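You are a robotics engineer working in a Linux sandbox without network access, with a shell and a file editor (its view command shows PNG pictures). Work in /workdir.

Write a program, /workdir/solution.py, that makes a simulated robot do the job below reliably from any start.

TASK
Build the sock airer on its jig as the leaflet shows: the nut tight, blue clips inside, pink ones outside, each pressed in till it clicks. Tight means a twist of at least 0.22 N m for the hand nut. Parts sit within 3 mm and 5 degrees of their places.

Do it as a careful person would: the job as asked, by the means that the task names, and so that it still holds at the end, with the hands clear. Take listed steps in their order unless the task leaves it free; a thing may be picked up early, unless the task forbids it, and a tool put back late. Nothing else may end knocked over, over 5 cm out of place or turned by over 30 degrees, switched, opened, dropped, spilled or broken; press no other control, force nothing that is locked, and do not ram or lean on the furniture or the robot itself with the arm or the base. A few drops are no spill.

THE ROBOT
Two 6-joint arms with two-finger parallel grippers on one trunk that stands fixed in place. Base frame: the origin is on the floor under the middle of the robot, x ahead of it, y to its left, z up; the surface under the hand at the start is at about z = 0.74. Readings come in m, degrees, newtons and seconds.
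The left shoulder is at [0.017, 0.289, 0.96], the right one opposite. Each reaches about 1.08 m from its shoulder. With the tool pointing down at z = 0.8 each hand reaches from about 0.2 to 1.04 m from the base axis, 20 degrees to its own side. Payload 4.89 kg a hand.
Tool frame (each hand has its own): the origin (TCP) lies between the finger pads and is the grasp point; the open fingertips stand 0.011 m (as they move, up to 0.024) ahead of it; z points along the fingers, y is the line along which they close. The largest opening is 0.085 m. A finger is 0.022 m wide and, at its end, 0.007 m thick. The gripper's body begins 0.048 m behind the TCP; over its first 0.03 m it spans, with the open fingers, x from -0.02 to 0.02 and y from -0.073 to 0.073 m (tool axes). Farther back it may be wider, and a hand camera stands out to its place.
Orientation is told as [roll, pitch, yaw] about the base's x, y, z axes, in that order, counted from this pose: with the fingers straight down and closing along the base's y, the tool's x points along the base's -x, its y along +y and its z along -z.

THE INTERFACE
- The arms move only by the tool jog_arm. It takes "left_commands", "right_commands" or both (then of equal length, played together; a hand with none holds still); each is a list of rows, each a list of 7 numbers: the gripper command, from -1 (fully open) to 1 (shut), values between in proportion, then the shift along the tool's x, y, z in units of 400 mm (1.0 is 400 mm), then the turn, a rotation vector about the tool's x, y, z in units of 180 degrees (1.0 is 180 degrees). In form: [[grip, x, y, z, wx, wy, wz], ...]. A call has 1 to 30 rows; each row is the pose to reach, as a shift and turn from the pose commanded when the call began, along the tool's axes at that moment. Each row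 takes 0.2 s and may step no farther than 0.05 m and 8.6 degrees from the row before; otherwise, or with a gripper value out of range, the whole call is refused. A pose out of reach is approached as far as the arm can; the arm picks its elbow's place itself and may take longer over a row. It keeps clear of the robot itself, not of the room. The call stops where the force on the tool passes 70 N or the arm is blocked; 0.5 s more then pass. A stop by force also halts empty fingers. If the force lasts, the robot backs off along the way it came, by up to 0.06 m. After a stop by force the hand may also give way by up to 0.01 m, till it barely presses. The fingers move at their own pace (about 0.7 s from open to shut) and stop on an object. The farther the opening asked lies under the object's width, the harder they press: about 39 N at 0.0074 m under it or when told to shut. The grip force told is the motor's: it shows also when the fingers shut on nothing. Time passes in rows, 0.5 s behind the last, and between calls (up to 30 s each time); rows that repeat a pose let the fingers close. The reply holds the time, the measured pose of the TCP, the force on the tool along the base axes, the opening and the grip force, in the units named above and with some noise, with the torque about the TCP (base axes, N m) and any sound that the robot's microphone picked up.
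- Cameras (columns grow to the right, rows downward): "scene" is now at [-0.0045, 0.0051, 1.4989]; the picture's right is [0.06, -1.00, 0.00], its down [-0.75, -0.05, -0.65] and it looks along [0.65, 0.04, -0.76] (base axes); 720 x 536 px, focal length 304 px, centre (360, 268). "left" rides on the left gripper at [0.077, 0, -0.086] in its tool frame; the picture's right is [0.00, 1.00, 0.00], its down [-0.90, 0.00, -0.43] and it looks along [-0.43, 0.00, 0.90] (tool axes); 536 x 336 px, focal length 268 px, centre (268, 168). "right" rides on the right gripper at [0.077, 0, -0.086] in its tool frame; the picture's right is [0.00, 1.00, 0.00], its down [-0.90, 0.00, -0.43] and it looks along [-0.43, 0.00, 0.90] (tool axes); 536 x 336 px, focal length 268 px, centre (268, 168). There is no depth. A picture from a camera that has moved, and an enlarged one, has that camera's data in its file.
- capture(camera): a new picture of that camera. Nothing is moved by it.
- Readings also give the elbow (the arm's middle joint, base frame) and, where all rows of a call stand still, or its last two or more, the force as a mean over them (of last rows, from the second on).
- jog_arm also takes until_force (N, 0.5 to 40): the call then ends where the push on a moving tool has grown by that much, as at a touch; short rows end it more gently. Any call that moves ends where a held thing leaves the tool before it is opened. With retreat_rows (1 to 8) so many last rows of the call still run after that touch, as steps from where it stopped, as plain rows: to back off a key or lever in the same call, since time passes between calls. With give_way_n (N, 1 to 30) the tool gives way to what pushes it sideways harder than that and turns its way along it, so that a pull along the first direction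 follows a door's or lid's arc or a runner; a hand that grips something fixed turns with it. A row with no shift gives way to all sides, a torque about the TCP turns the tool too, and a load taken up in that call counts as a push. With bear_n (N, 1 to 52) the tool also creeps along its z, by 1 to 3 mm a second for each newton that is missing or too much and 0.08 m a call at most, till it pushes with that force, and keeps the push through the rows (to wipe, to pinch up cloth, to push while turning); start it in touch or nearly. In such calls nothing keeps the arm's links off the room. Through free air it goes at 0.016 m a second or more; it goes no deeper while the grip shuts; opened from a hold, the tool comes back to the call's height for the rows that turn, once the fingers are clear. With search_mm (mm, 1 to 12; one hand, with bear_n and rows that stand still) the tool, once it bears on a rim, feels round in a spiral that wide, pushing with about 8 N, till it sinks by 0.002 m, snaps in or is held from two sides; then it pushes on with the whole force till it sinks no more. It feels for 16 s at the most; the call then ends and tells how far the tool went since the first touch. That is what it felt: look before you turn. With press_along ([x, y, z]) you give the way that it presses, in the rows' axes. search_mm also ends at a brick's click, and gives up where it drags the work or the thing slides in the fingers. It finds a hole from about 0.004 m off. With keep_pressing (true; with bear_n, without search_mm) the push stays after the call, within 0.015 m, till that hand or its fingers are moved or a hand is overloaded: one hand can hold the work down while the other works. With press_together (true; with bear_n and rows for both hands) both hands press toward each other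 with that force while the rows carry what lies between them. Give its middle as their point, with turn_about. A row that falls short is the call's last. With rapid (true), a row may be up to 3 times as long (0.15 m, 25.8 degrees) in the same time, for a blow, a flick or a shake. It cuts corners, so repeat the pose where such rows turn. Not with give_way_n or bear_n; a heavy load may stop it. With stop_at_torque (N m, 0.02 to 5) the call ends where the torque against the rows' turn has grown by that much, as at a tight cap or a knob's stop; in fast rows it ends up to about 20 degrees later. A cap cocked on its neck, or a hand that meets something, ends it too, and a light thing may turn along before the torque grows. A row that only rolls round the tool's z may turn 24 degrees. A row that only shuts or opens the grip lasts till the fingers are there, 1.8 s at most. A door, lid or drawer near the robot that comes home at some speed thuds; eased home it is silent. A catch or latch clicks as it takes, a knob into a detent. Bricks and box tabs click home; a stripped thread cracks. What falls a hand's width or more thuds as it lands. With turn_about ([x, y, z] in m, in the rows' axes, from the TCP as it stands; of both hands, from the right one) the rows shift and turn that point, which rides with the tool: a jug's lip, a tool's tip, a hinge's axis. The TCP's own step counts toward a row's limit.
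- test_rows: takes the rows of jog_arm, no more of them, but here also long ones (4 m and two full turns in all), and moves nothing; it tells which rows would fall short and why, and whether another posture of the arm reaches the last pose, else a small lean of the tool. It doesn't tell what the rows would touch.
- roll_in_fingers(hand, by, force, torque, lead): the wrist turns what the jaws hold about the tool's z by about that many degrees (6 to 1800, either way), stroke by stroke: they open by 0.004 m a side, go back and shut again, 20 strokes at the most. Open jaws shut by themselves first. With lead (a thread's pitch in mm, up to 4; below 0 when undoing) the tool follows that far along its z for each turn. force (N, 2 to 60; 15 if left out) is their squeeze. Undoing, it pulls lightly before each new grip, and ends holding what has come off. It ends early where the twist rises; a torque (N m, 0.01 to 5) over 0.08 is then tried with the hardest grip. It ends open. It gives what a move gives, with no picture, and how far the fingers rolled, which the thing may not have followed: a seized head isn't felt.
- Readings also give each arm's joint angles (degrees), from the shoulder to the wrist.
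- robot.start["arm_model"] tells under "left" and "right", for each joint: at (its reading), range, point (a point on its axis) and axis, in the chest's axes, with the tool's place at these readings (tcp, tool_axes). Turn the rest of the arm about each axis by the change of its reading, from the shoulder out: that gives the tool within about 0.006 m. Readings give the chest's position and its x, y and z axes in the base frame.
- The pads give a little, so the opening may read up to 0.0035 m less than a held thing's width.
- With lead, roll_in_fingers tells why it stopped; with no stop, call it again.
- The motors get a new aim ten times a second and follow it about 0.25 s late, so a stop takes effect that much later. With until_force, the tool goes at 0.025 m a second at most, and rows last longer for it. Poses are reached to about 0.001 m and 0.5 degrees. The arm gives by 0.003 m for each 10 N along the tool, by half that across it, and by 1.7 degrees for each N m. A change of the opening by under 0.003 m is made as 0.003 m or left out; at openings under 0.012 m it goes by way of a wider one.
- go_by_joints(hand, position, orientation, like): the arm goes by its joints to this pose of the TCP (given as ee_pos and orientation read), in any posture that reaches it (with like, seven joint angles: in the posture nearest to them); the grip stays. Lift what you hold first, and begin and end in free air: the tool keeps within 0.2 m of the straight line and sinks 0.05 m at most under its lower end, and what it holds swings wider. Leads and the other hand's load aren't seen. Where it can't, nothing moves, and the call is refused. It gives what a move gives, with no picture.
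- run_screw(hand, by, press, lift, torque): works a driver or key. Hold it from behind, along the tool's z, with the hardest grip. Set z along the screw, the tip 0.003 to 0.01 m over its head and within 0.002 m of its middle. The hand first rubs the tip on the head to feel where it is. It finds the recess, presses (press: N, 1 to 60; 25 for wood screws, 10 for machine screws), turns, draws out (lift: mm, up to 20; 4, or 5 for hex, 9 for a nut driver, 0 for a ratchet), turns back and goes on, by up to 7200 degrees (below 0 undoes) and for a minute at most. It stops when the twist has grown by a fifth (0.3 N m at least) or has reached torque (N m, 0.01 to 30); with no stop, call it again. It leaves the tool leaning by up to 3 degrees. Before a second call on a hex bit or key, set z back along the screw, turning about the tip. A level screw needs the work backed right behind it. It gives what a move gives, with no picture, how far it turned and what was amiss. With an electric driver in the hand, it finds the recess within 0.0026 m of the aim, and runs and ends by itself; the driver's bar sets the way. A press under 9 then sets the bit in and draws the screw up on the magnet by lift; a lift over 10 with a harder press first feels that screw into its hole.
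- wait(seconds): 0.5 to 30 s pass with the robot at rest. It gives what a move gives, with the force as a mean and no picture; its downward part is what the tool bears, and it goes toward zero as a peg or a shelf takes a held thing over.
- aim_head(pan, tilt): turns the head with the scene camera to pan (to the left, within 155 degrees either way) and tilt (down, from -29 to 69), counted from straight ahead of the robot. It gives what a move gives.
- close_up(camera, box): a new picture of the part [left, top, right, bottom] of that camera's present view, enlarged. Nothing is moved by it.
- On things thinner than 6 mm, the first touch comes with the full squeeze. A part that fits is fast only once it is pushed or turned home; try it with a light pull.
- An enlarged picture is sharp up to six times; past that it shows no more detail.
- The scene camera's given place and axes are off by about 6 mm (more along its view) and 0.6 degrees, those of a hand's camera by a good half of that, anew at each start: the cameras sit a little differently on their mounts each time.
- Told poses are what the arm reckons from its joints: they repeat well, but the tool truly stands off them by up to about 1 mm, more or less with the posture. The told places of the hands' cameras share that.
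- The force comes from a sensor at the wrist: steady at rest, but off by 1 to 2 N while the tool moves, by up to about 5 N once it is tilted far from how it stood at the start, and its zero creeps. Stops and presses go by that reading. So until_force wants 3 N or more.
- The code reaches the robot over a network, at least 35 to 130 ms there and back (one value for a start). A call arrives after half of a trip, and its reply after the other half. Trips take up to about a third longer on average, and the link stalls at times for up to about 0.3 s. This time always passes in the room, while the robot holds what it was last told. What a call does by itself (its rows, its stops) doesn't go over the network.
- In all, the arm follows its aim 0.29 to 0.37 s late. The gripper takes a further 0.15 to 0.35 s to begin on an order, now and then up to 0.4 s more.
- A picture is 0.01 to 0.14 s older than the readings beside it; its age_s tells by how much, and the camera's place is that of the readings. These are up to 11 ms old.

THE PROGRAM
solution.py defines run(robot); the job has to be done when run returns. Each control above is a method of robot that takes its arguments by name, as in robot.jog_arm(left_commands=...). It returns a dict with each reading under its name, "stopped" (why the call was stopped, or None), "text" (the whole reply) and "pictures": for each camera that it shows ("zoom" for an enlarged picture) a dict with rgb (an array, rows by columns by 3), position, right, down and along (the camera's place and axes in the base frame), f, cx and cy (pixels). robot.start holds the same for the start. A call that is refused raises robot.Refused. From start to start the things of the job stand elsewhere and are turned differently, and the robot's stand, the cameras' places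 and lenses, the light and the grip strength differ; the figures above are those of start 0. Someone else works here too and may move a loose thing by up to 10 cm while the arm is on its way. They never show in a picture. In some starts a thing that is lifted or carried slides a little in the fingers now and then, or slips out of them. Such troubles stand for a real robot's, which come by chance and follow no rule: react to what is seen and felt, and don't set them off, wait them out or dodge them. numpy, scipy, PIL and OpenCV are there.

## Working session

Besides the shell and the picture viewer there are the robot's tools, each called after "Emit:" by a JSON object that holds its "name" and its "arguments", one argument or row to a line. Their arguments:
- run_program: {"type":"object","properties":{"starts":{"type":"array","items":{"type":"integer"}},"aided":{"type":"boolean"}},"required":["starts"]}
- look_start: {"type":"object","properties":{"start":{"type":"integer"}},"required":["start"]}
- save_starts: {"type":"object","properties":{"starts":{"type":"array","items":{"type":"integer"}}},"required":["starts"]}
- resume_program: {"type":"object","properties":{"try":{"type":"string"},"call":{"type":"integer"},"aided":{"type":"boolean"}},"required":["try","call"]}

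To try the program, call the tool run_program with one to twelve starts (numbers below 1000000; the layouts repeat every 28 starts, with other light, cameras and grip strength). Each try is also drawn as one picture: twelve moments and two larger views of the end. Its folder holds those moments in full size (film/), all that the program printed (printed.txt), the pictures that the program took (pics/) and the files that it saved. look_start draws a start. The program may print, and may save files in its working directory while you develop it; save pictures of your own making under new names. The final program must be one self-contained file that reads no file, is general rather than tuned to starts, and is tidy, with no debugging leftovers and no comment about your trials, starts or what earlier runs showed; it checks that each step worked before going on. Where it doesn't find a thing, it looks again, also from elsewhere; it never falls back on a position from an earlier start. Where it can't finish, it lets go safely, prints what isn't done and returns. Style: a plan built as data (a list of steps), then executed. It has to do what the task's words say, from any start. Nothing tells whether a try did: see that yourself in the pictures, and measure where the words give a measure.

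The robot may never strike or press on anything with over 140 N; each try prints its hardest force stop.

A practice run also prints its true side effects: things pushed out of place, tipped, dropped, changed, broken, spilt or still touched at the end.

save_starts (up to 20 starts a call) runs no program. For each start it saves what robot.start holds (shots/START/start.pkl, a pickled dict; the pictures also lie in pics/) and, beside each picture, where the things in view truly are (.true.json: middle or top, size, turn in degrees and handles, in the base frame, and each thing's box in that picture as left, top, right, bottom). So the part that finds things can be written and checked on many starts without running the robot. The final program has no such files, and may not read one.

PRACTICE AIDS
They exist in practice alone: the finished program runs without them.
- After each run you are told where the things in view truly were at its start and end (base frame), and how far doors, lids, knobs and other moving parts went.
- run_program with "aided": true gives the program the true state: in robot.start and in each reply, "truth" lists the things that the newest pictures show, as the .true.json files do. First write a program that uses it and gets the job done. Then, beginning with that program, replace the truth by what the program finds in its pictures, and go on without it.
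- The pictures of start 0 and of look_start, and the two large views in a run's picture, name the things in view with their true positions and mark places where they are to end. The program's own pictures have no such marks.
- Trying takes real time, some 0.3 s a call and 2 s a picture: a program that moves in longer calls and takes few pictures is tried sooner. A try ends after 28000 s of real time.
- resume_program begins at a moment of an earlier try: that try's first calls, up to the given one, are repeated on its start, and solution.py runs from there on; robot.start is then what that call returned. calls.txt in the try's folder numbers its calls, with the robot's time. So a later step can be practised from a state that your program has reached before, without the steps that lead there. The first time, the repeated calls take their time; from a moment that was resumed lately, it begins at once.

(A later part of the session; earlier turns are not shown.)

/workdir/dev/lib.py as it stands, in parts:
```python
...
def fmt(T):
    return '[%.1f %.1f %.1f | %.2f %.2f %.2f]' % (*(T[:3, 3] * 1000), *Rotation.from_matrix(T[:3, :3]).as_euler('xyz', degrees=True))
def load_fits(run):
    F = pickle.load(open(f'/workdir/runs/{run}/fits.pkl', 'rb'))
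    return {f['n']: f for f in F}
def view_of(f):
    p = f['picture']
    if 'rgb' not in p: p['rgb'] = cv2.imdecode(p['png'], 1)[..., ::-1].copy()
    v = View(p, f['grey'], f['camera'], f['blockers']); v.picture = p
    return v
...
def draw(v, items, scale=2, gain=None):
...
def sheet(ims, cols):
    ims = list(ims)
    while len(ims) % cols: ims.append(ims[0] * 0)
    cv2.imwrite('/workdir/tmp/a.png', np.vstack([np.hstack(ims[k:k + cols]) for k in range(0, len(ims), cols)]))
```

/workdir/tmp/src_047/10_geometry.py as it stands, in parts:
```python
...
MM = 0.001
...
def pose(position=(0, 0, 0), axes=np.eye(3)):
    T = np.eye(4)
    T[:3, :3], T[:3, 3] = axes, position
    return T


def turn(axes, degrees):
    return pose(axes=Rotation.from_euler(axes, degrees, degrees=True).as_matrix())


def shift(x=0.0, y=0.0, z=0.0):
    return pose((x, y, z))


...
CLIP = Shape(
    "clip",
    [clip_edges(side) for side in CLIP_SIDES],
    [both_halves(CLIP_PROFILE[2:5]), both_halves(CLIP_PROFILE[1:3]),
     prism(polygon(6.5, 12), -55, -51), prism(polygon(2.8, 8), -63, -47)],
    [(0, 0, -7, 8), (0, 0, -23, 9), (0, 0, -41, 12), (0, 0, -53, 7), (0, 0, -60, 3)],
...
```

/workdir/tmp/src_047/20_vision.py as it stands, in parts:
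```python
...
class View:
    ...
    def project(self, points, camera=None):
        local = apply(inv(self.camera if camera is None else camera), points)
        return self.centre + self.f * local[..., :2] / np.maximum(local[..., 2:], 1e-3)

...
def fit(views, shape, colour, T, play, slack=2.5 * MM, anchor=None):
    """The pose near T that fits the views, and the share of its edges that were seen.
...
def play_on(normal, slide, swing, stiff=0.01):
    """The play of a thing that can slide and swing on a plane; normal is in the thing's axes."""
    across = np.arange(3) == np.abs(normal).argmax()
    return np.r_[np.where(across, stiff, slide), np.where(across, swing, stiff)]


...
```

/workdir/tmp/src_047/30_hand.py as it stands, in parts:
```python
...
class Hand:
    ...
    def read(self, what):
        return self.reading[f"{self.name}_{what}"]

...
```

View /workdir/tmp/a.png

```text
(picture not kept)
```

```bash
cd /workdir && cat src/50_parts.py; ls runs/047_start114 runs/047_start114/pics | tail -30; tail -15 runs/047_start114/printed.txt
```

```text
# ---------------------------------------------------------------- finding the parts

COUNTS = {(CLIP, "pink"): 6, (CLIP, "blue"): 6, (NUT, "yellow"): 1, (ARM, "green"): 6}
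FOOTPRINTS = {  # length, width and level of the patch that a lying thing makes, and the height of its top
    ARM: (0.124, 0.017, 0.008, ARM_HEIGHT),
    NUT: (0.066, 0.066, 0.004, NUT_HEIGHT),
    BOARD: (0.144, 0.180, 0.014, BOARD_HEIGHT),
}


def patches(bench, view, shape, colour, least=0.5):
    """Rough poses of the things of this kind that lie on the table."""
    length, width, level, top = FOOTPRINTS[shape]
    plan = view.plan(colour, bench.table + level)
    return [pose((x, y, bench.table + top)) @ turn("z", yaw) for x, y, yaw in spot_patches(plan, length, width, least)]


def locate(view, shape, colour, T):
    """From a rough pose, that of a thing which is shifted or turned on its ground, and the share of its edges seen."""
    play = play_on(T[2, :3], 20, 10)
    if shape is BOARD:
        T = view.best_of(shape, colour, spread(T, span(12, 3), span(12, 3), yaws=span(6, 2)), 3 * MM)
    T, seen = fit([view], shape, colour, T, play, 5 * MM)
    if shape is ARM and tilt_of(T) < 1:
        guesses = [view.best_of(shape, colour, spread(T @ turn("z", yaw), span(45, 1)), 1 * MM) for yaw in (0, 180)]
        T, seen = best_seen(fit([view], shape, colour, guess, play, 1.8 * MM) for guess in guesses)
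    if shape is CLIP and 0.2 < seen < 0.6:  # sides that are seen at a graze mirror the ground
        T, seen = fit([view], shape, None, T, play, 1.8 * MM)
    return T, seen


def stands_at(view, colour, T):
    """Whether the view shows a clip of this colour at this pose."""
    return lookup(view.mask(colour), view.project(apply(T, CLIP_HEAD))[None]).mean() > 0.5


def under_jig(bench, place):
    return hidden(place[None], place + UP, JIG.solids_at(bench.jig.pose))[0]


def pointings_for(bench, place):
    """Five ways to look at a place: from above and from all round or, under the jig, from low down outside."""
    if under_jig(bench, place):
        return [leaning(50, bearing(bench.jig.pose[:3, 3] - place) + swing) for swing in (0, 25, 50, -25, -50)]
    return [-UP] + [leaning(35, heading) for heading in range(0, 360, 90)]


def round_jig(bench, radius, heading):
    """A place just over the table, so far from the jig's axis."""
    return apply(pose((*bench.jig.pose[:2, 3], bench.table + 0.012)) @ turn("z", heading), (radius, 0, 0))


def look_at(bench, place, pointing, distance=0.32, reach=None):
    """A hand's view of a place, enlarged to this reach round it if one is given."""
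    ring, hand = np.c_[polygon(1, 8), np.zeros(8)], bench.nearer_hand(place)
    bench.go(hand, bench.viewpoint(hand, place + 0.05 * ring, distance, pointing=pointing))
    hand.grip(FULL_OPENING)
    return hand.snap(None if reach is None else place + reach * ring)


def find_posts(bench):
    """Looks under the jig for its posts."""
    place = round_jig(bench, 0.1, 180)
    view = look_at(bench, place, pointings_for(bench, place)[0]).behind(bench.solids())
    wood = view.mask("wood")

    def share(T):
        points = apply(T, POSTS.edges[:, :3])
        return np.average(lookup(wood, view.project(points)[None])[0], weights=view.shows(points) + 1e-9)

    T = max(spread(bench.jig.pose, yaws=range(90)), key=share)
    if share(T) < 0.5:
        raise Trouble("the jig's posts are not made out")
    bench.parts.append(Part(POSTS, None, T, fixed=True))


def standing_clips(bench):
    return [part for colour in CLIP_HOLES for part in bench.loose(CLIP, colour) if not part.fallen]


def take_stock(bench, view, shape, colour):
    """Brings the list up to date with the things of this kind that a view shows lying ready."""
    view = view.behind(bench.solids([part for part in bench.parts if not part.fixed]))
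    for T in patches(bench, view, shape, colour):
        T, seen = locate(view, shape, colour, T)
        new, olds = Part(shape, colour, T), bench.loose(shape, colour)
        if seen < 0.6 or view.shows(new.points).mean() < (0.75 if shape is BOARD else 0.55):
            continue
        if all(apart(old.pose, T)[0] > 0.012 for old in olds):
            bench.ground = cv2.convexHull(np.float32([*bench.ground, *new.points[:, :2]]))[:, 0]
            bench.parts = [part for part in bench.parts if shape is ARM or part not in olds] + [new]
            if shape is BOARD:
                bench.parts = [part for part in bench.parts if part not in standing_clips(bench)]
                bench.parts += [Part(CLIP, tint, seat) for seat in T @ BOARD_SEATS for tint in CLIP_HOLES
                                if stands_at(view, tint, seat)]
        elif shape is BOARD:
            change = max((T @ turn("z", yaw) @ inv(olds[0].pose) for yaw in (0, 180)), key=np.trace)
            for part in olds + standing_clips(bench):
                part.pose = change @ part.pose


def accounted_for(bench, colour, margin):
    """Solids round the known parts of this colour."""
    return [solid for part in bench.parts if part.colour == colour for solid in part.shape.solids_at(part.pose, margin)]


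def strays(bench, view, colour, margin):
    """The places, on the table or on the jig, at which a view shows this colour though no known part is there."""
    view, eye = view.behind(bench.solids(bench.parts) + accounted_for(bench, colour, margin)), view.camera[:3, 3]
    for x, y in spot_blotches(view.plan(colour, bench.table + 0.008)):
        place = np.array([[x, y, bench.table + 0.008]])
        if hidden(place, eye, JIG.solids_at(bench.jig.pose))[0]:
            place = view.on_level(view.project(place), bench.jig.pose[2, 3] + 0.008)
        yield place[0]


def carve(bench, views, colour, place):
    """The points of the largest unknown lump round a place that has this colour from all sides."""
    levels = np.arange(bench.table + 0.002, bench.table + 0.16, 0.003) - place[2]
    grid = place + np.stack(np.meshgrid(span(0.1, 0.003), span(0.1, 0.003), levels), -1)
    points, known = grid.reshape(-1, 3), accounted_for(bench, colour, 2 * MM)
    coloured = np.array([lookup(view.mask(colour), view.project(grid.reshape(-1, len(levels), 3))).ravel() > 0.5
                         for view in views])
    votes, likely = np.zeros(len(points)), np.flatnonzero(coloured.sum(0) >= 2)
    for view, has in zip(views, coloured[:, likely]):
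        explained = hidden(view.on_level(view.project(points[likely]), bench.table), view.camera[:3, 3], known)
        votes[likely] += view.shows(points[likely]) * np.where(has, ~explained, -len(views))
    labels, count = ndimage.label((votes >= 2).reshape(grid.shape[:3]), np.ones((3, 3, 3)))
    return grid[labels == np.bincount(labels.ravel())[1:].argmax() + 1] if count else points[:0]


def principal_pose(points):
    """A pose in the middle of the points, with x along their length."""
    axes = np.linalg.svd(points - points.mean(0), full_matrices=False)[2].T
    axes[:, 2] = np.cross(axes[:, 0], axes[:, 1])
    return pose(axes @ np.percentile(points @ axes, (2, 98), axis=0).mean(0), axes)


def ribbed_face(views, T):
    """The pose of an arm that lies at T or the other way up, told by its ribs where they show clear of its outline."""
    def ribs_seen(view, face):
        def clear(points):
            pixels, outline = (view.project(apply(face, each)) for each in (points, ARM.edges[:, :3]))
            return (np.linalg.norm(pixels[:, None] - outline, axis=2) > 4).all(1)

        found = view.match(RIBS, "green", face, 0.3 * MM)
        near = np.abs(view.misses(found, face)) < 1.5
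        return clear(found[0][near]).sum() - 0.2 * clear(view.edges(RIBS, face)[0]).sum()

    return max((T @ face for face in ARM_FACES), key=lambda face: sum(ribs_seen(view, face) for view in views))


def make_out(views, shape, colour, lump):
    """The pose, in any posture, of the part that makes this lump, and the share of its edges seen."""
    seen_as, own, found = principal_pose(lump), inv(principal_pose(shape.edges[:, :3])), []
    clearest = max(views, key=lambda view: view.shows(lump).sum() * np.ptp(view.project(lump), axis=0).max())
    for end, roll in itertools.product((0, 180), range(0, 180, 30)):
        poses = spread(seen_as @ turn("YX", (end, roll)), span(30, 1), span(4, 2), span(4, 2)) @ own
        T, _ = fit(views, shape, colour, clearest.best_of(shape, colour, poses, 1.5 * MM), [20] * 6, 6 * MM)
        found.append(fit(views, shape, colour, T, [20] * 6, 3 * MM))
    T, seen = best_seen(each for each in found if apply(each[0], shape.points)[:, 2].min() > lump[:, 2].min() - 0.012)
    return ribbed_face(views, T) if shape is ARM and seen else T, seen


def examine(bench, shape, colour, place):
    """Looks at a place from five sides for a part that has come to lie there."""
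    views = [look_at(bench, place, pointing, 0.26, 0.09).behind(bench.solids(margin=1 * MM))
             for pointing in pointings_for(bench, place)]
    lump = carve(bench, views, colour, place)
    T, seen = make_out(views, shape, colour, lump) if len(lump) > 30 else (None, 0)
    if seen > 0.6:
        part = Part(shape, colour, levelled(T) if tilt_of(T) < 3 else T)
        height = T[2, 3] - bench.table - (BOARD_HEIGHT + CLIP_HEIGHT if shape is CLIP else FOOTPRINTS[shape][3])
        part.fallen = tilt_of(T) >= 3 or abs(height) > 3 * MM
        part.pose = part.pose if part.fallen else raised(part.pose, -height)
        bench.parts.append(part)


def places_to_look(bench, shape, colour):
    """Where a part went missing, where the head sees this colour, round and under the jig, all over the table."""
    level = bench.table + 0.012
    yield from (np.r_[place, level] for place in bench.lost[:2])
    view = bench.head_view()
    if shape is CLIP:
        boards = patches(bench, view.behind(JIG.solids_at(bench.jig.pose)), BOARD, "wood", 0.25)
        yield from (T[:3, 3] for T in boards[:2])
    for place in strays(bench, view, colour, 0.015):
        if all(np.linalg.norm(part.points - place, axis=1).min() > 0.025 for part in bench.loose(shape, colour)):
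            yield place
    yield from (round_jig(bench, 0.23, heading) for heading in (0, 50, -50, 100, -100, 150, -150))
    yield from (round_jig(bench, 0.09, heading) for heading in (-70, -120, 180, 120, 70))
    yield from np.array(list(itertools.product((0.5, 0.8), (0.5, 0.25, -0.25, -0.5), [level])))


def search(bench, shape, colour, anyhow):
    """Looks about until all parts of this kind are known: lying ready, or anyhow. Returns whether they are."""
    def missing():
        return sum((part.shape, part.colour) == (shape, colour) for part in bench.parts) < COUNTS[shape, colour]

    places = places_to_look(bench, shape, colour)
    while missing():
        place = next(places, None)
        if place is None:
            return False
        with contextlib.suppress(NoWay):
            view = look_at(bench, place, pointings_for(bench, place)[0])
            if not under_jig(bench, place):
                for kind in ((BOARD, "wood"), (NUT, "yellow"), (ARM, "green"))[:2 if anyhow else 3]:
                    take_stock(bench, view, *kind)
            for spot in strays(bench, view, colour, 4 * MM) if anyhow else ():
                if missing():
                    examine(bench, shape, colour, spot)
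    return True


def find_parts(bench):
    for shape, colour in COUNTS:
        if not (search(bench, shape, colour, False) or search(bench, shape, colour, True)):
            raise Trouble(f"a {colour} {shape.name} is not to be found")


434_zoom.json
434_zoom.png
438_zoom.json
438_zoom.png
448_zoom.json
448_zoom.png
454_zoom.json
454_zoom.png
459_zoom.json
459_zoom.png
468_zoom.json
468_zoom.png
474_zoom.json
474_zoom.png
478_zoom.json
478_zoom.png
488_zoom.json
488_zoom.png
495_zoom.json
495_zoom.png
499_zoom.json
499_zoom.png
509_zoom.json
509_zoom.png
516_zoom.json
516_zoom.png
520_zoom.json
520_zoom.png
539_scene.json
539_scene.png
fit pink clip 1: stopped in row 11 (left hand): the held thing left the tool; the commanded pose is now the measured one
fit pink clip 6: no hand can take the pink clip to its place
fit pink clip 6: no hand can take the pink clip to its place
fit pink clip 6: no hand can take the pink clip to its place
fit pink clip 6: no hand can take the pink clip to its place
```

```bash
cd /workdir && ls runs/047_start114; grep -n "CHECKPOINT\|pink clip" runs/047_start114/log.txt | head -40; ls runs/047_start114/pics | grep png | tr '\n' ' '; cat dev/lib.py; cat dev/debug.py
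```

```text
calls.txt
checkpoints.pkl
film
film.png
fits.pkl
log.txt
pics
printed.txt
solution.py
1:CHECKPOINT 204 fit blue clip 1
40:CHECKPOINT 226 fit blue clip 2
77:CHECKPOINT 249 fit blue clip 3
114:CHECKPOINT 268 fit blue clip 4
151:CHECKPOINT 287 fit blue clip 5
188:CHECKPOINT 308 fit blue clip 6
225:CHECKPOINT 332 fit pink clip 1
227:CHOOSE_GRASP -> cost 45 left pink clip at [865.6 -120.8 809.6 | -0.00 -0.00 16.90] tool [856.8 -123.5 815.3 | 0.00 30.00 -163.10] hold [5.2 -0.0 9.6 | 0.00 30.00 180.00] rolls -135 -135 spare 0.019 0.100
242:CHECKPOINT 344 fit pink clip 1
263:CHOOSE_GRASP -> cost 49 right pink clip at [915.4 -105.7 809.6 | -0.00 -0.00 16.90] tool [908.2 -107.9 815.5 | -0.00 -24.00 16.90] hold [-4.5 0.0 8.4 | 0.00 24.00 0.00] rolls 5 7 spare 0.105 0.021
287:CHOOSE_GRASP -> cost 60 right pink clip at [931.9 -112.3 809.6 | 14.72 6.61 45.10] tool [928.1 -118.2 816.1 | 15.28 -16.60 38.91] hold [-4.5 0.0 8.4 | 0.00 24.00 0.00] rolls 35 7 spare 0.034 0.021 WAY [ 0.17 -0.18  0.97]
322:CHECKPOINT 395 fit pink clip 2
324:CHOOSE_GRASP -> cost 27 right pink clip at [928.8 -149.7 809.6 | -0.00 -0.00 16.90] tool [923.3 -151.3 815.3 | -0.00 -18.00 16.90] hold [-3.7 0.0 7.2 | 0.00 18.00 0.00] rolls 8 64 spare 0.084 0.020
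359:CHECKPOINT 414 fit pink clip 3
361:CHOOSE_GRASP -> cost 5 right pink clip at [879.0 -164.8 809.6 | -0.00 -0.00 16.90] tool [879.0 -164.8 813.1 | -0.00 -0.00 16.90] hold [-0.0 0.0 3.5 | 0.00 0.00 0.00] rolls 9 -59 spare 0.056 0.100
396:CHECKPOINT 433 fit pink clip 4
398:CHOOSE_GRASP -> cost 5 right pink clip at [892.4 -208.8 809.6 | -0.00 -0.00 16.90] tool [892.4 -208.8 813.1 | -0.00 -0.00 16.90] hold [-0.0 0.0 3.5 | 0.00 0.00 0.00] rolls 12 8 spare 0.055 0.174
433:CHECKPOINT 453 fit pink clip 5
435:CHOOSE_GRASP -> cost 4 right pink clip at [856.0 -267.9 809.6 | -0.00 -0.00 16.90] tool [856.0 -267.9 813.1 | 0.00 0.00 -163.10] hold [-0.0 0.0 3.5 | 0.00 -0.00 180.00] rolls -164 -105 spare 0.103 0.108
471:CHECKPOINT 476 fit pink clip 6
476:TROUBLE no hand can take the pink clip to its place
478:CHECKPOINT 478 fit pink clip 6
483:TROUBLE no hand can take the pink clip to its place
485:CHECKPOINT 480 fit pink clip 6
490:TROUBLE no hand can take the pink clip to its place
492:CHECKPOINT 482 fit pink clip 6
497:TROUBLE no hand can take the pink clip to its place
244_zoom.png 249_zoom.png 256_zoom.png 261_zoom.png 271_zoom.png 279_zoom.png 283_zoom.png 296_zoom.png 302_zoom.png 306_zoom.png 316_zoom.png 322_zoom.png 326_zoom.png 337_zoom.png 344_zoom.png 348_zoom.png 358_zoom.png 367_zoom.png 371_zoom.png 385_zoom.png 396_right.png 398_zoom.png 400_zoom.png 402_zoom.png 404_zoom.png 406_zoom.png 410_zoom.png 413_right.png 415_zoom.png 417_zoom.png 419_zoom.png 421_zoom.png 423_zoom.png 427_zoom.png 434_zoom.png 438_zoom.png 448_zoom.png 454_zoom.png 459_zoom.png 468_zoom.png 474_zoom.png 478_zoom.png 488_zoom.png 495_zoom.png 499_zoom.png 509_zoom.png 516_zoom.png 520_zoom.png 539_scene.png # offline access to the program's pieces
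import glob, json, pickle, cv2, numpy as np
np.set_printoptions(suppress=True, precision=3, linewidth=200)
exec(compile(''.join(open(f).read() for f in sorted(glob.glob('/workdir/src/*.py'))), 'src', 'exec'))
def load_pic(path):
    path = path.replace('.png', '').replace('.json', '')
    j = json.load(open(path + '.json'))
    j['rgb'] = cv2.imread(path + '.png')[..., ::-1].copy()
    return j
def fmt(T):
    return '[%.1f %.1f %.1f | %.2f %.2f %.2f]' % (*(T[:3, 3] * 1000), *Rotation.from_matrix(T[:3, :3]).as_euler('xyz', degrees=True))
def load_fits(run):
    F = pickle.load(open(f'/workdir/runs/{run}/fits.pkl', 'rb'))
    return {f['n']: f for f in F}
def view_of(f):
    p = f['picture']
    if 'rgb' not in p: p['rgb'] = cv2.imdecode(p['png'], 1)[..., ::-1].copy()
    v = View(p, f['grey'], f['camera'], f['blockers']); v.picture = p
    return v
SHAPES = {s.name: s for s in list(globals().values()) if isinstance(s, Shape)}
def draw(v, items, scale=2, gain=None):
    rgb = v.picture['rgb']
    gain = gain or min(3, 200 / np.percentile(rgb, 97))
    im = cv2.resize((rgb[..., ::-1] * gain).clip(0, 255).astype(np.uint8), None, fx=scale, fy=scale, interpolation=cv2.INTER_CUBIC)
    for shape, T, col in items:
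        pts = v.edges(shape, T)[0]
        if len(pts):
            for u in (v.project(apply(T, pts)) + 0.5) * scale - 0.5:
                cv2.circle(im, tuple(np.round(u * 8).astype(int)), 6, col, -1, cv2.LINE_AA, 3)
    return im
import io, zlib, types
def load_bench(run, call):
    cls = dict(Grasp=Grasp, Bench=Bench, Hand=Hand, Part=Part, View=View, **{'S' + n: s for n, s in SHAPES.items()})
    class U(pickle.Unpickler):
        def persistent_load(self, k):
            return None if k == 'robot' else np.zeros(k[1], np.float32) if isinstance(k, tuple) else cls[k]
    return U(io.BytesIO(zlib.decompress(pickle.load(open(f'/workdir/runs/{run}/checkpoints.pkl', 'rb'))[call][1]))).load()
def matched(v, S, col, T, k=1.1, tol=0.4):
    im = draw(v, [], k)
    for u in (v.project(apply(T, v.edges(S, T)[0])) + .5) * k - .5: cv2.circle(im, tuple(u.round().astype(int)), 1, (255, 0, 0), -1)
    M = v.match(S, col, T, 0.5 * MM); d = v.misses(M, T); sc = v.scale(T[:3, 3])
    for u, e in zip((M[1] + .5) * k - .5, d): cv2.circle(im, tuple(u.round().astype(int)), 1, (0, 255, 0) if abs(e) < max(1.2, tol * MM * sc) else (0, 0, 255), -1)
    return im
def sheet(ims, cols):
    ims = list(ims)
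    while len(ims) % cols: ims.append(ims[0] * 0)
    cv2.imwrite('/workdir/tmp/a.png', np.vstack([np.hstack(ims[k:k + cols]) for k in range(0, len(ims), cols)]))


# ---- development hooks
import pickle, time, warnings
warnings.filterwarnings('ignore', 'Gimbal')
np.set_printoptions(suppress=True, precision=2, linewidth=200)
DBG = dict(n=0, views=[], fits=[], quiet=False)
_log = open('log.txt', 'w')
def log(*a):
    print(*a, file=_log); _log.flush()
def fmt(T):
    return '[%.1f %.1f %.1f | %.2f %.2f %.2f]' % (*(T[:3, 3] * 1000), *Rotation.from_matrix(T[:3, :3]).as_euler('xyz', degrees=True))
_vinit = View.__init__
def _init(self, picture, *a, **k):
    _vinit(self, picture, *a, **k); self.picture = picture
View.__init__ = _init
_fit = fit
def fit(views, shape, colour, T, play, *a, **k):
    R, seen = _fit(views, shape, colour, T, play, *a, **k)
    if len(views) > 1: return R, seen
    _record(views[0], shape, colour, T, play, a, k, R, seen)
    return R, seen
def _record(self, shape, colour, T, play, a, k, R, seen):
    DBG['n'] += 1
    pts = self.edges(shape, R)[0]
    log('  fit', DBG['n'], shape.name, colour, fmt(R), 'seen %.2f of %d' % (seen, len(pts)), 'f %.0f' % self.f)
    if not any(v is self.picture for v in DBG['views']): DBG['views'].append(self.picture)
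    DBG['fits'].append(dict(n=DBG['n'], picture=self.picture, grey=self.grey, camera=self.camera, blockers=self.blockers, shape=shape.name, colour=colour, T=T, play=play, a=a, k=k, R=R, seen=seen))
_make_out = make_out
def make_out(views, shape, colour, lump):
    R, seen = _make_out(views, shape, colour, lump)
    if R is None:
        log('MAKE_OUT nothing', len(lump)); return R, seen
    log('MAKE_OUT', shape.name, len(lump), fmt(principal_pose(lump)), '->', fmt(R), 'seen %.2f' % seen)
    for v in views: _record(v, shape, colour, R, None, (), {}, R, seen)
    near(R[:3, 3])
    return R, seen
def near(p):
    for t in DBG.get('truth') or []:
        if np.linalg.norm(np.subtract(t['centre'], p)) < 0.045: log('   TRUTH', t['name'], t['centre'], t['yaw'], 'tilt', t.get('tilt'), t['foot_top_z'])
_play = Hand.play
def _play2(self, path, **o):
    r = _play(self, path, **o)
    if DBG['quiet'] and not r: return r
    extra = [l for l in self.reading['text'].split('\n') if not l.startswith(('t:', 'left_', 'right_', 'left j', 'right j', 'chest', 'head'))]
    log('    t%.1f' % self.reading['t'], self.name[0], len(path), o or '', self.read('ee_pos'), self.read('orientation'), 'F', self.read('ft_force'), 'w', self.read('grip_width'), self.read('finger_force'), ' | '.join(extra)[:400].replace("the force on the tool changed by as much as was asked; the commanded pose now lies on the row's line, as far along as the tool got", 'touch'))
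    return r
Hand.play = _play2
_settle = Hand.settle
def _settle2(self, goal, key=(0, 0, 0)):
    n = self.robot.calls; DBG['quiet'] = True
    try: _settle(self, goal, key)
    finally: DBG['quiet'] = False
    log('    settle x%d' % (self.robot.calls - n), self.read('ee_pos'), self.read('orientation'), 'key err', 1000 * (apply(self.pose, key) - apply(goal, key)), 'ang %.2f' % apart(self.pose, goal)[1])
Hand.settle = _settle2
_solve = solve_mount
def solve_mount(views, poses, level=None):
    j, m = _solve(views, poses, level); log('MOUNT jig', fmt(j), 'err', fmt(inv(CAMERA_MOUNT) @ m), len(views)); return j, m
def _wrap(name, before=None, after=None):
    f = globals()[name]
    def g(*a, **k):
        if before: log(name.upper(), before(*a, **k))
        r = f(*a, **k)
        if after: log(name.upper(), '->', after(r, *a, **k))
        return r
    globals()[name] = g
_wrap('take_stock', after=lambda r, b, v, *a: ' '.join('%s%d' % (c[0] + s.name[0], len(b.loose(s, c))) for s, c in [*COUNTS, (BOARD, 'wood')]))
def fmt_grasp(g):
    return 'cost %.0f %s %s at %s tool %s hold %s rolls %.0f %.0f spare %.3f %.3f' % (g.cost, g.hand.name, g.part, fmt(g.part.pose), fmt(g.tool @ DOWNWARD), fmt(g.hold @ DOWNWARD), g.hand.roll(g.tool), g.hand.roll(g.goal @ inv(g.hold)), g.hand.spare_reach(g.tool), g.hand.spare_reach(g.goal @ inv(g.hold)))
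_wrap('choose_grasp', after=lambda r, *a, **k: r and fmt_grasp(r) + ('' if r.final else (' STAGED OFFER ' if r.for_other else ' STAGED ') + fmt(r.goal)) + (' WAY %s' % r.way if r.way[2] < .99 else ''))
_wrap('drag_free', before=lambda b, p: fmt(p.pose), after=lambda r, b, p: '%s %s' % (r, fmt(p.pose)))
_wrap('drag_board', before=lambda b, p: fmt(p.pose), after=lambda r, b, p: r)
_wrap('hand_over', before=lambda *a: '', after=lambda r, *a: fmt_grasp(r))
_wrap('find_posts', after=lambda r, b: fmt(b.parts[-1].pose))
_wrap('skews', after=lambda r, b: r * 1000)
_wrap('put_aside', before=lambda b, h: str(h.load))
_wrap('press_home', before=lambda b, c: str(c))
_wrap('examine', before=lambda b, s, c, p: '%s %s' % (c, p * 1000))
_wrap('measure_leaflet', before=lambda b: b.leaflet is not None and fmt(b.leaflet), after=lambda r, b: '%s %s' % (b.leaflet is not None and fmt(b.leaflet), b.doubt))
_wrap('carve', after=lambda r, *a: len(r))
_wrap('lookout', after=lambda r, b, h, base, over, m: 1000 * apply(inv(over), r[:3, 3]))
_wrap('measure_hold', before=None, after=lambda r, h, *a: fmt(h.hold @ DOWNWARD) + ' key %s' % (apply(h.hold, h.load.shape.key) * 1000))
_wrap('pick', after=lambda r, b, g: 'moved' if not g.hand.load else fmt(g.hand.hold @ DOWNWARD) + ' key %s' % (apply(g.hand.hold, g.part.shape.key) * 1000))
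_wrap('line_up', after=lambda r, b, h, base, seat, *a, **k: 'in seat frame %s key err %s' % (fmt(inv(base.pose @ seat) @ h.pose @ h.hold), 1000 * (apply(inv(base.pose @ seat) @ h.pose @ h.hold, h.load.shape.key) - h.load.shape.key)))
_wrap('engage', after=lambda r, b, h, base, seat, *a: fmt(inv(base.pose @ seat) @ h.pose @ h.hold))
_wrap('survey', after=lambda r, b: 'hub %.2f ' % np.mean([bearing(apply(inv(b.home @ SLOTS[k]) @ b.built['arm', k].pose, ARM.key)) for k in range(6)]) + ' '.join('(x%.1f y%.1f a%.1f)' % (*(1000 * (apply(inv(b.home @ arm_seat(k)) @ b.built['arm', k].pose, (.051, 0, 0)) - (.051, 0, 0)))[:2], bearing((inv(b.home @ arm_seat(k)) @ b.built['arm', k].pose)[:3, 0])) for k in range(6)))
def odd():
    for t in DBG.get('truth') or []:
        if t.get('tilt', 0) > 2 or .748 < t['foot_top_z'][0] < .816 or t['foot_top_z'][0] > .823: log('   TRUTH', t['name'], t['centre'], t['yaw'], 'tilt', t.get('tilt'), t['foot_top_z'])
_tinit = Trouble.__init__
def _t2(self, *a):
    _tinit(self, *a); log('TROUBLE', *a); odd()
Trouble.__init__ = _t2
import io, zlib, base64
_CK = {}
_CLS = dict(Grasp=Grasp, Bench=Bench, Hand=Hand, Part=Part, View=View, **{'S' + s.name: s for s in list(globals().values()) if isinstance(s, Shape)})
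class _Robot:
    def __init__(self, robot): self._r = robot; self.calls = globals().get('CKPT_CALL', 0)
    def __getattr__(self, name):
        f = getattr(self._r, name)
        if name in ('start', 'Refused'): return f
        def g(**k):
            self.calls += 1
            r = f(**k)
            if name not in ('jog_arm', 'capture', 'close_up', 'wait', 'aim_head'):
                log('    CALL', name, k, ' | '.join(l for l in r['text'].split('\n') if not l.startswith(('t:', 'left_', 'right_', 'left j', 'right j', 'chest', 'head'))), *[r.get(k.get('hand', 'left') + '_' + w) for w in ('ee_pos', 'orientation', 'ft_force', 'wrist_torque', 'grip_width')])
            if r.get('truth'): DBG['truth'] = r['truth']
            return r
        return g
def checkpoint(bench, label):
    class P(pickle.Pickler):
        def persistent_id(self, o):
            if isinstance(o, _Robot): return 'robot'
            if isinstance(o, np.ndarray) and o.size > 100000: return ('zeros', o.shape)
            for k, v in _CLS.items():
                if v is o: return k
    f = io.BytesIO(); P(f, protocol=2).dump(bench)
    _CK[bench.robot.calls] = (label, zlib.compress(f.getvalue())); log('CHECKPOINT', bench.robot.calls, label)
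    pickle.dump(_CK, open('checkpoints.pkl', 'wb'))
def restore(robot):
    class U(pickle.Unpickler):
        def persistent_load(self, k):
            return robot if k == 'robot' else np.zeros(k[1], np.float32) if isinstance(k, tuple) else _CLS[k]
    bench = U(io.BytesIO(zlib.decompress(base64.b64decode(CKPT)))).load()
    r = robot.wait(seconds=0.5)
    for h in bench.hands: h.reading = r
    return bench
def final_truth(robot):
    b = DBG.get('bench')
    if not (b and DBG.get('truth') and b.home is not None): return
    robot.capture(camera='scene')
    rows = []
    for t in DBG['truth']:
        p = apply(inv(b.home), t['centre']); k = int(np.round(bearing(p) / 60)) % 6
        q = apply(inv(SLOTS[k]), p) * 1000; yaw = (t['yaw'] - bearing((b.home @ SLOTS[k])[:3, 0]) + 90) % 180 - 90
        rows.append((t['name'], round(q[0] / 20), k, '%s%d(%.0f %.1f %.0f y%.0f t%s)' % (t['name'][-4:].strip(), k, *q, yaw, t.get('tilt', 0))))
    log('FINAL', ' '.join(r[-1] for r in sorted(rows)))
def _step(name, action):
    def g(b, *a):
        DBG['bench'] = b
        checkpoint(b, name); return action(b, *a)
    return g
PLAN = [(s[0], _step(s[0], globals()[s[1].__name__]), *s[2:]) for s in PLAN]
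_run = run
def run(robot):
    robot = _Robot(robot)
    t0 = time.time(); c0 = time.process_time()
    try:
        _run(robot)
        final_truth(robot)
    except Exception as e:
        import traceback; log(traceback.format_exc()); print('CRASH', repr(e))
    finally:
        log('REAL %.0f s, cpu %.0f s' % (time.time() - t0, time.process_time() - c0))
        for p in DBG['views']:
            if 'png' not in p: p['png'] = cv2.imencode('.jpg', p['rgb'][..., ::-1], [cv2.IMWRITE_JPEG_QUALITY, 96, cv2.IMWRITE_JPEG_SAMPLING_FACTOR, cv2.IMWRITE_JPEG_SAMPLING_FACTOR_444])[1]
        slim = {id(p): {k: v for k, v in p.items() if k != 'rgb'} for p in DBG['views']}
        pickle.dump([dict(f, picture=slim[id(f['picture'])], blockers=[b.astype(np.float32) for b in f['blockers']]) for f in DBG['fits']], open('fits.pkl', 'wb'))
def _held_truth(h):
    c = apply(h.load_pose, (0, 0, -0.0315 if h.load.shape is CLIP else -0.005))
    ts = sorted(DBG.get('truth') or [], key=lambda t: np.linalg.norm(t['centre'] - c))[:1]
    for t in ts:
        return 'err(tool) %s tilt true %s est %.1f foot err %.1f' % (1000 * (t['centre'] - c) @ h.pose[:3, :3], t.get('tilt'), tilt_of(h.load_pose), 1000 * (t['foot_top_z'][0] - apply(h.load_pose, h.load.shape.key)[2]))
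_wrap('measure_hold', after=lambda r, h, *a: _held_truth(h))
_hold_txt = lambda h: fmt(h.hold @ DOWNWARD) + ' key %s' % (apply(h.hold, h.load.shape.key) * 1000)
_wrap('gauge_clip', before=lambda b, h, g: _hold_txt(h), after=lambda r, b, h, g: _hold_txt(h) + ' ' + _held_truth(h))
_wrap('clip_unmoved', after=lambda r, h, v: '%s %s' % (r, _hold_txt(h)))
```

```bash
cd /workdir && sed -n 225,300p runs/047_start114/log.txt | grep -v "^    t\|settle" | cut -c1-200
```

```text
CHECKPOINT 332 fit pink clip 1
CHOOSE_GRASP -> None
CHOOSE_GRASP -> cost 45 left pink clip at [865.6 -120.8 809.6 | -0.00 -0.00 16.90] tool [856.8 -123.5 815.3 | 0.00 30.00 -163.10] hold [5.2 -0.0 9.6 | 0.00 30.00 180.00] rolls -135 -135 spare 0.019 0.
  fit 61 clip pink [866.8 -121.6 809.6 | -0.01 0.00 16.79] seen 1.00 of 162 f 1569
TRUEHOLD [4.9 -0.0 9.1 | 0.00 30.00 180.00] key [-26.6   -0.    63.67]
PICK -> [7.6 -0.0 5.3 | 0.00 39.97 180.00] key [-32.88  -0.    53.62]
LOOKOUT -> [15.33  0.   12.85]
TROUBLE stopped in row 11 (left hand): the held thing left the tool; the commanded pose is now the measured one
   TRUTH sock clip [0.896, -0.038, 0.746] 164.0 tilt 91 [0.739, 0.753]
CHECKPOINT 344 fit pink clip 1
TAKE_STOCK -> pc5 bc0 yn0 ga0 wb1
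TAKE_STOCK -> pc5 bc0 yn0 ga0 wb1
EXAMINE pink [895.71 -37.31 747.6 ]
CARVE -> 1051
MAKE_OUT clip 1051 [901.2 -41.7 759.2 | 123.29 35.17 92.37] -> [902.5 -8.4 746.2 | 102.33 -37.24 164.05] seen 0.65
  fit 62 clip pink [902.5 -8.4 746.2 | 102.33 -37.24 164.05] seen 0.65 of 151 f 480
  fit 63 clip pink [902.5 -8.4 746.2 | 102.33 -37.24 164.05] seen 0.65 of 152 f 476
  fit 64 clip pink [902.5 -8.4 746.2 | 102.33 -37.24 164.05] seen 0.65 of 127 f 456
  fit 65 clip pink [902.5 -8.4 746.2 | 102.33 -37.24 164.05] seen 0.65 of 151 f 484
  fit 66 clip pink [902.5 -8.4 746.2 | 102.33 -37.24 164.05] seen 0.65 of 136 f 460
   TRUTH sock clip [0.896, -0.038, 0.746] 164.0 tilt 91 [0.739, 0.753]
CHOOSE_GRASP -> None
CHOOSE_GRASP -> cost 49 right pink clip at [915.4 -105.7 809.6 | -0.00 -0.00 16.90] tool [908.2 -107.9 815.5 | -0.00 -24.00 16.90] hold [-4.5 0.0 8.4 | 0.00 24.00 0.00] rolls 5 7 spare 0.105 0.021
  fit 67 clip pink [918.8 -111.2 809.6 | 0.00 -0.00 -4.86] seen 0.49 of 152 f 883
  fit 68 clip None [919.0 -111.8 809.6 | 0.00 -0.00 0.79] seen 0.31 of 152 f 883
PICK -> moved
  fit 69 board wood [886.9 -188.1 754.6 | 0.00 0.00 17.05] seen 0.66 of 107 f 268
TAKE_STOCK -> pc5 bc0 yn0 ga0 wb1
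TAKE_STOCK -> pc5 bc0 yn0 ga0 wb1
EXAMINE pink [ 945.49 -105.14  747.6 ]
CARVE -> 412
MAKE_OUT clip 412 [924.8 -109.4 783.5 | 140.44 -73.76 -17.88] -> [931.9 -112.3 809.6 | 14.72 6.61 45.10] seen 0.92
  fit 70 clip pink [931.9 -112.3 809.6 | 14.72 6.61 45.10] seen 0.92 of 152 f 478
  fit 71 clip pink [931.9 -112.3 809.6 | 14.72 6.61 45.10] seen 0.92 of 152 f 567
  fit 72 clip pink [931.9 -112.3 809.6 | 14.72 6.61 45.10] seen 0.92 of 152 f 436
  fit 73 clip pink [931.9 -112.3 809.6 | 14.72 6.61 45.10] seen 0.92 of 152 f 466
  fit 74 clip pink [931.9 -112.3 809.6 | 14.72 6.61 45.10] seen 0.92 of 152 f 507
CHOOSE_GRASP -> cost 60 right pink clip at [931.9 -112.3 809.6 | 14.72 6.61 45.10] tool [928.1 -118.2 816.1 | 15.28 -16.60 38.91] hold [-4.5 0.0 8.4 | 0.00 24.00 0.00] rolls 35 7 spare 0.034 0.021 WAY
  fit 75 clip pink [932.2 -112.6 809.5 | 14.44 7.21 42.76] seen 1.00 of 152 f 897
TRUEHOLD [-4.7 0.0 8.3 | 0.00 24.00 0.00] key [20.91  0.   65.86]
PICK -> [-0.4 0.0 3.4 | 0.00 20.28 0.00] key [21.42  0.   62.48]
LOOKOUT -> [ 18.76 -20.    -6.93]
  fit 76 arm green [844.9 92.5 829.6 | 0.00 -0.00 31.48] seen 1.00 of 27 f 560
```

```bash
cd /workdir && cat > tmp/t52.py <<'EOF'
exec(open('/workdir/dev/lib.py').read())
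F=load_fits('047_start114'); views=[view_of(F[n]) for n in range(62,67)]
R=F[62]['R']
flat=pose((0.896,-0.038,0.746))@turn('z',164)@turn('x',90)@shift(z=0.0315)
print(fmt(flat))
T,seen=fit(views,CLIP,'pink',flat,[20]*6,3*MM); print(fmt(T),seen)
T2,seen=fit(views,CLIP,'pink',flat,play_on(flat[2,:3],20,10),3*MM); print(fmt(T2),seen)
ims=[]
for v in views:
    im=draw(v,[(CLIP,R,(0,0,255)),(CLIP,T,(0,255,0))],3); c=(v.project(flat[:3,3][None]+[[-.008,-.03,0]])[0]*3).astype(int)
    im=cv2.copyMakeBorder(im,200,200,200,200,0); ims.append(im[c[1]:c[1]+400,c[0]:c[0]+400]); print(v.camera[:3,3])
sheet(ims,3)
EOF
python tmp/t52.py; sed -n '/^def fit(/,/^def best_seen/p' src/20_vision.py; grep -n "def best_of" -A16 src/20_vision.py; grep -n "def spread" -A12 src/*.py; grep -n "SIDES_UP =" -A2 src/*.py
```

```text
[904.7 -7.7 746.0 | 90.00 0.00 164.00]
[905.1 -8.4 746.0 | 91.35 -2.89 164.20] 0.9607250755287009
[905.1 -8.2 746.0 | 90.00 -0.00 163.62] 0.9561933534743202
[ 0.981 -0.178  0.95 ]
[ 0.983 -0.173  0.951]
[ 0.953 -0.191  0.949]
[ 0.981 -0.177  0.949]
[ 0.964 -0.092  0.993]
def fit(views, shape, colour, T, play, slack=2.5 * MM, anchor=None):
    """The pose near T that fits the views, and the share of its edges that were seen.

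    play tells how far each of the six coordinates may be expected to lie from the anchor, in mm and degrees.
    """
    anchor = T if anchor is None else anchor
    play = np.asarray(play) * (MM, MM, MM, 1, 1, 1)
    x = twist(inv(anchor) @ T) / play
    scale = np.mean([view.scale(T[:3, 3]) for view in views])

    def misses(v):
        moved = anchor @ nudge(v * play)
        return np.concatenate([view.misses(found, moved) for view, found in zip(views, matches)])

    for share in (1, 0.7, 0.4, 0.3, 0.2, 0.2):
        matches = [view.match(shape, colour, T, slack * share) for view in views]
        if len(misses(x)) < 12:
            return T, 0.0
        soft = max(0.7, 0.3 * slack * share * scale)
        x = least_squares(lambda v: np.r_[softened(misses(v), soft), v], x, method="lm", max_nfev=60).x
        T = anchor @ nudge(x * play)
    return T, (np.abs(misses(x)) < max(1.2, 0.15 * slack * scale)).sum() / sum(found[3] for found in matches)


def best_seen(fits):
95:    def best_of(self, shape, colour, poses, slack):
96-        """Of many like poses, the one whose edges lie within slack of the strongest contrasts."""
97-        unblocked, poses, scores = copy.copy(self), np.asarray(poses), []
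98-        unblocked.blockers = []
99-        points, along, out, _ = unblocked.edges(shape, poses[len(poses) // 2])
100-        if len(points) < 8:
101-            return poses[len(poses) // 2]
102-        reach = max(2.0, slack * self.scale(poses[0][:3, 3]))
103-        for first in range(0, len(poses), 500):
104-            pixels, normals = self.normals(poses[first:first + 500], points, along, out)
105-            inner, outer = (lookup(self.image, pixels + normals * side) for side in (-reach, reach))
106-            contrast = np.linalg.norm(inner - outer, axis=2) / (np.linalg.norm(inner, axis=2) + 20)
107-            scores += list((contrast.clip(0, 0.3) * self.has_colour(inner, colour) * self.within(pixels, reach)).sum(1))
108-        return poses[np.argmax(scores)]
109-
110-    def match(self, shape, colour, T, slack):
111-        """Picture edges near the shape's: model points, pixels, normals, and how many were sought."""
src/20_vision.py:192:def spread(T, xs=(0,), ys=(0,), zs=(0,), pitches=(0,), yaws=(0,)):
src/20_vision.py-193-    """A grid of poses round T, in mm and degrees along its own axes."""
src/20_vision.py-194-    grid = np.array(list(itertools.product(xs, ys, zs, (0,), pitches, yaws)), float)
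src/20_vision.py-195-    poses = np.tile(np.eye(4), (len(grid), 1, 1))
src/20_vision.py-196-    poses[:, :3, 3], poses[:, :3, :3] = grid[:, :3] * MM, Rotation.from_rotvec(grid[:, 3:], degrees=True).as_matrix()
src/20_vision.py-197-    return T @ poses
src/20_vision.py-198-
src/20_vision.py-199-
src/20_vision.py-200-def span(reach, step):
src/20_vision.py-201-    return np.arange(-reach, reach + step / 2, step)
src/20_vision.py-202-
src/20_vision.py-203-
src/20_vision.py-204-def spot_jig(view, z):
src/10_geometry.py:185:SIDES_UP = [np.eye(4), turn("y", 90), turn("y", -90), turn("x", 90), turn("x", -90), OVER]
src/10_geometry.py-186-
src/10_geometry.py-187-# The jig with the hub. Origin: on the hub's axis, at the level where the arms lie; x through a pin.
```

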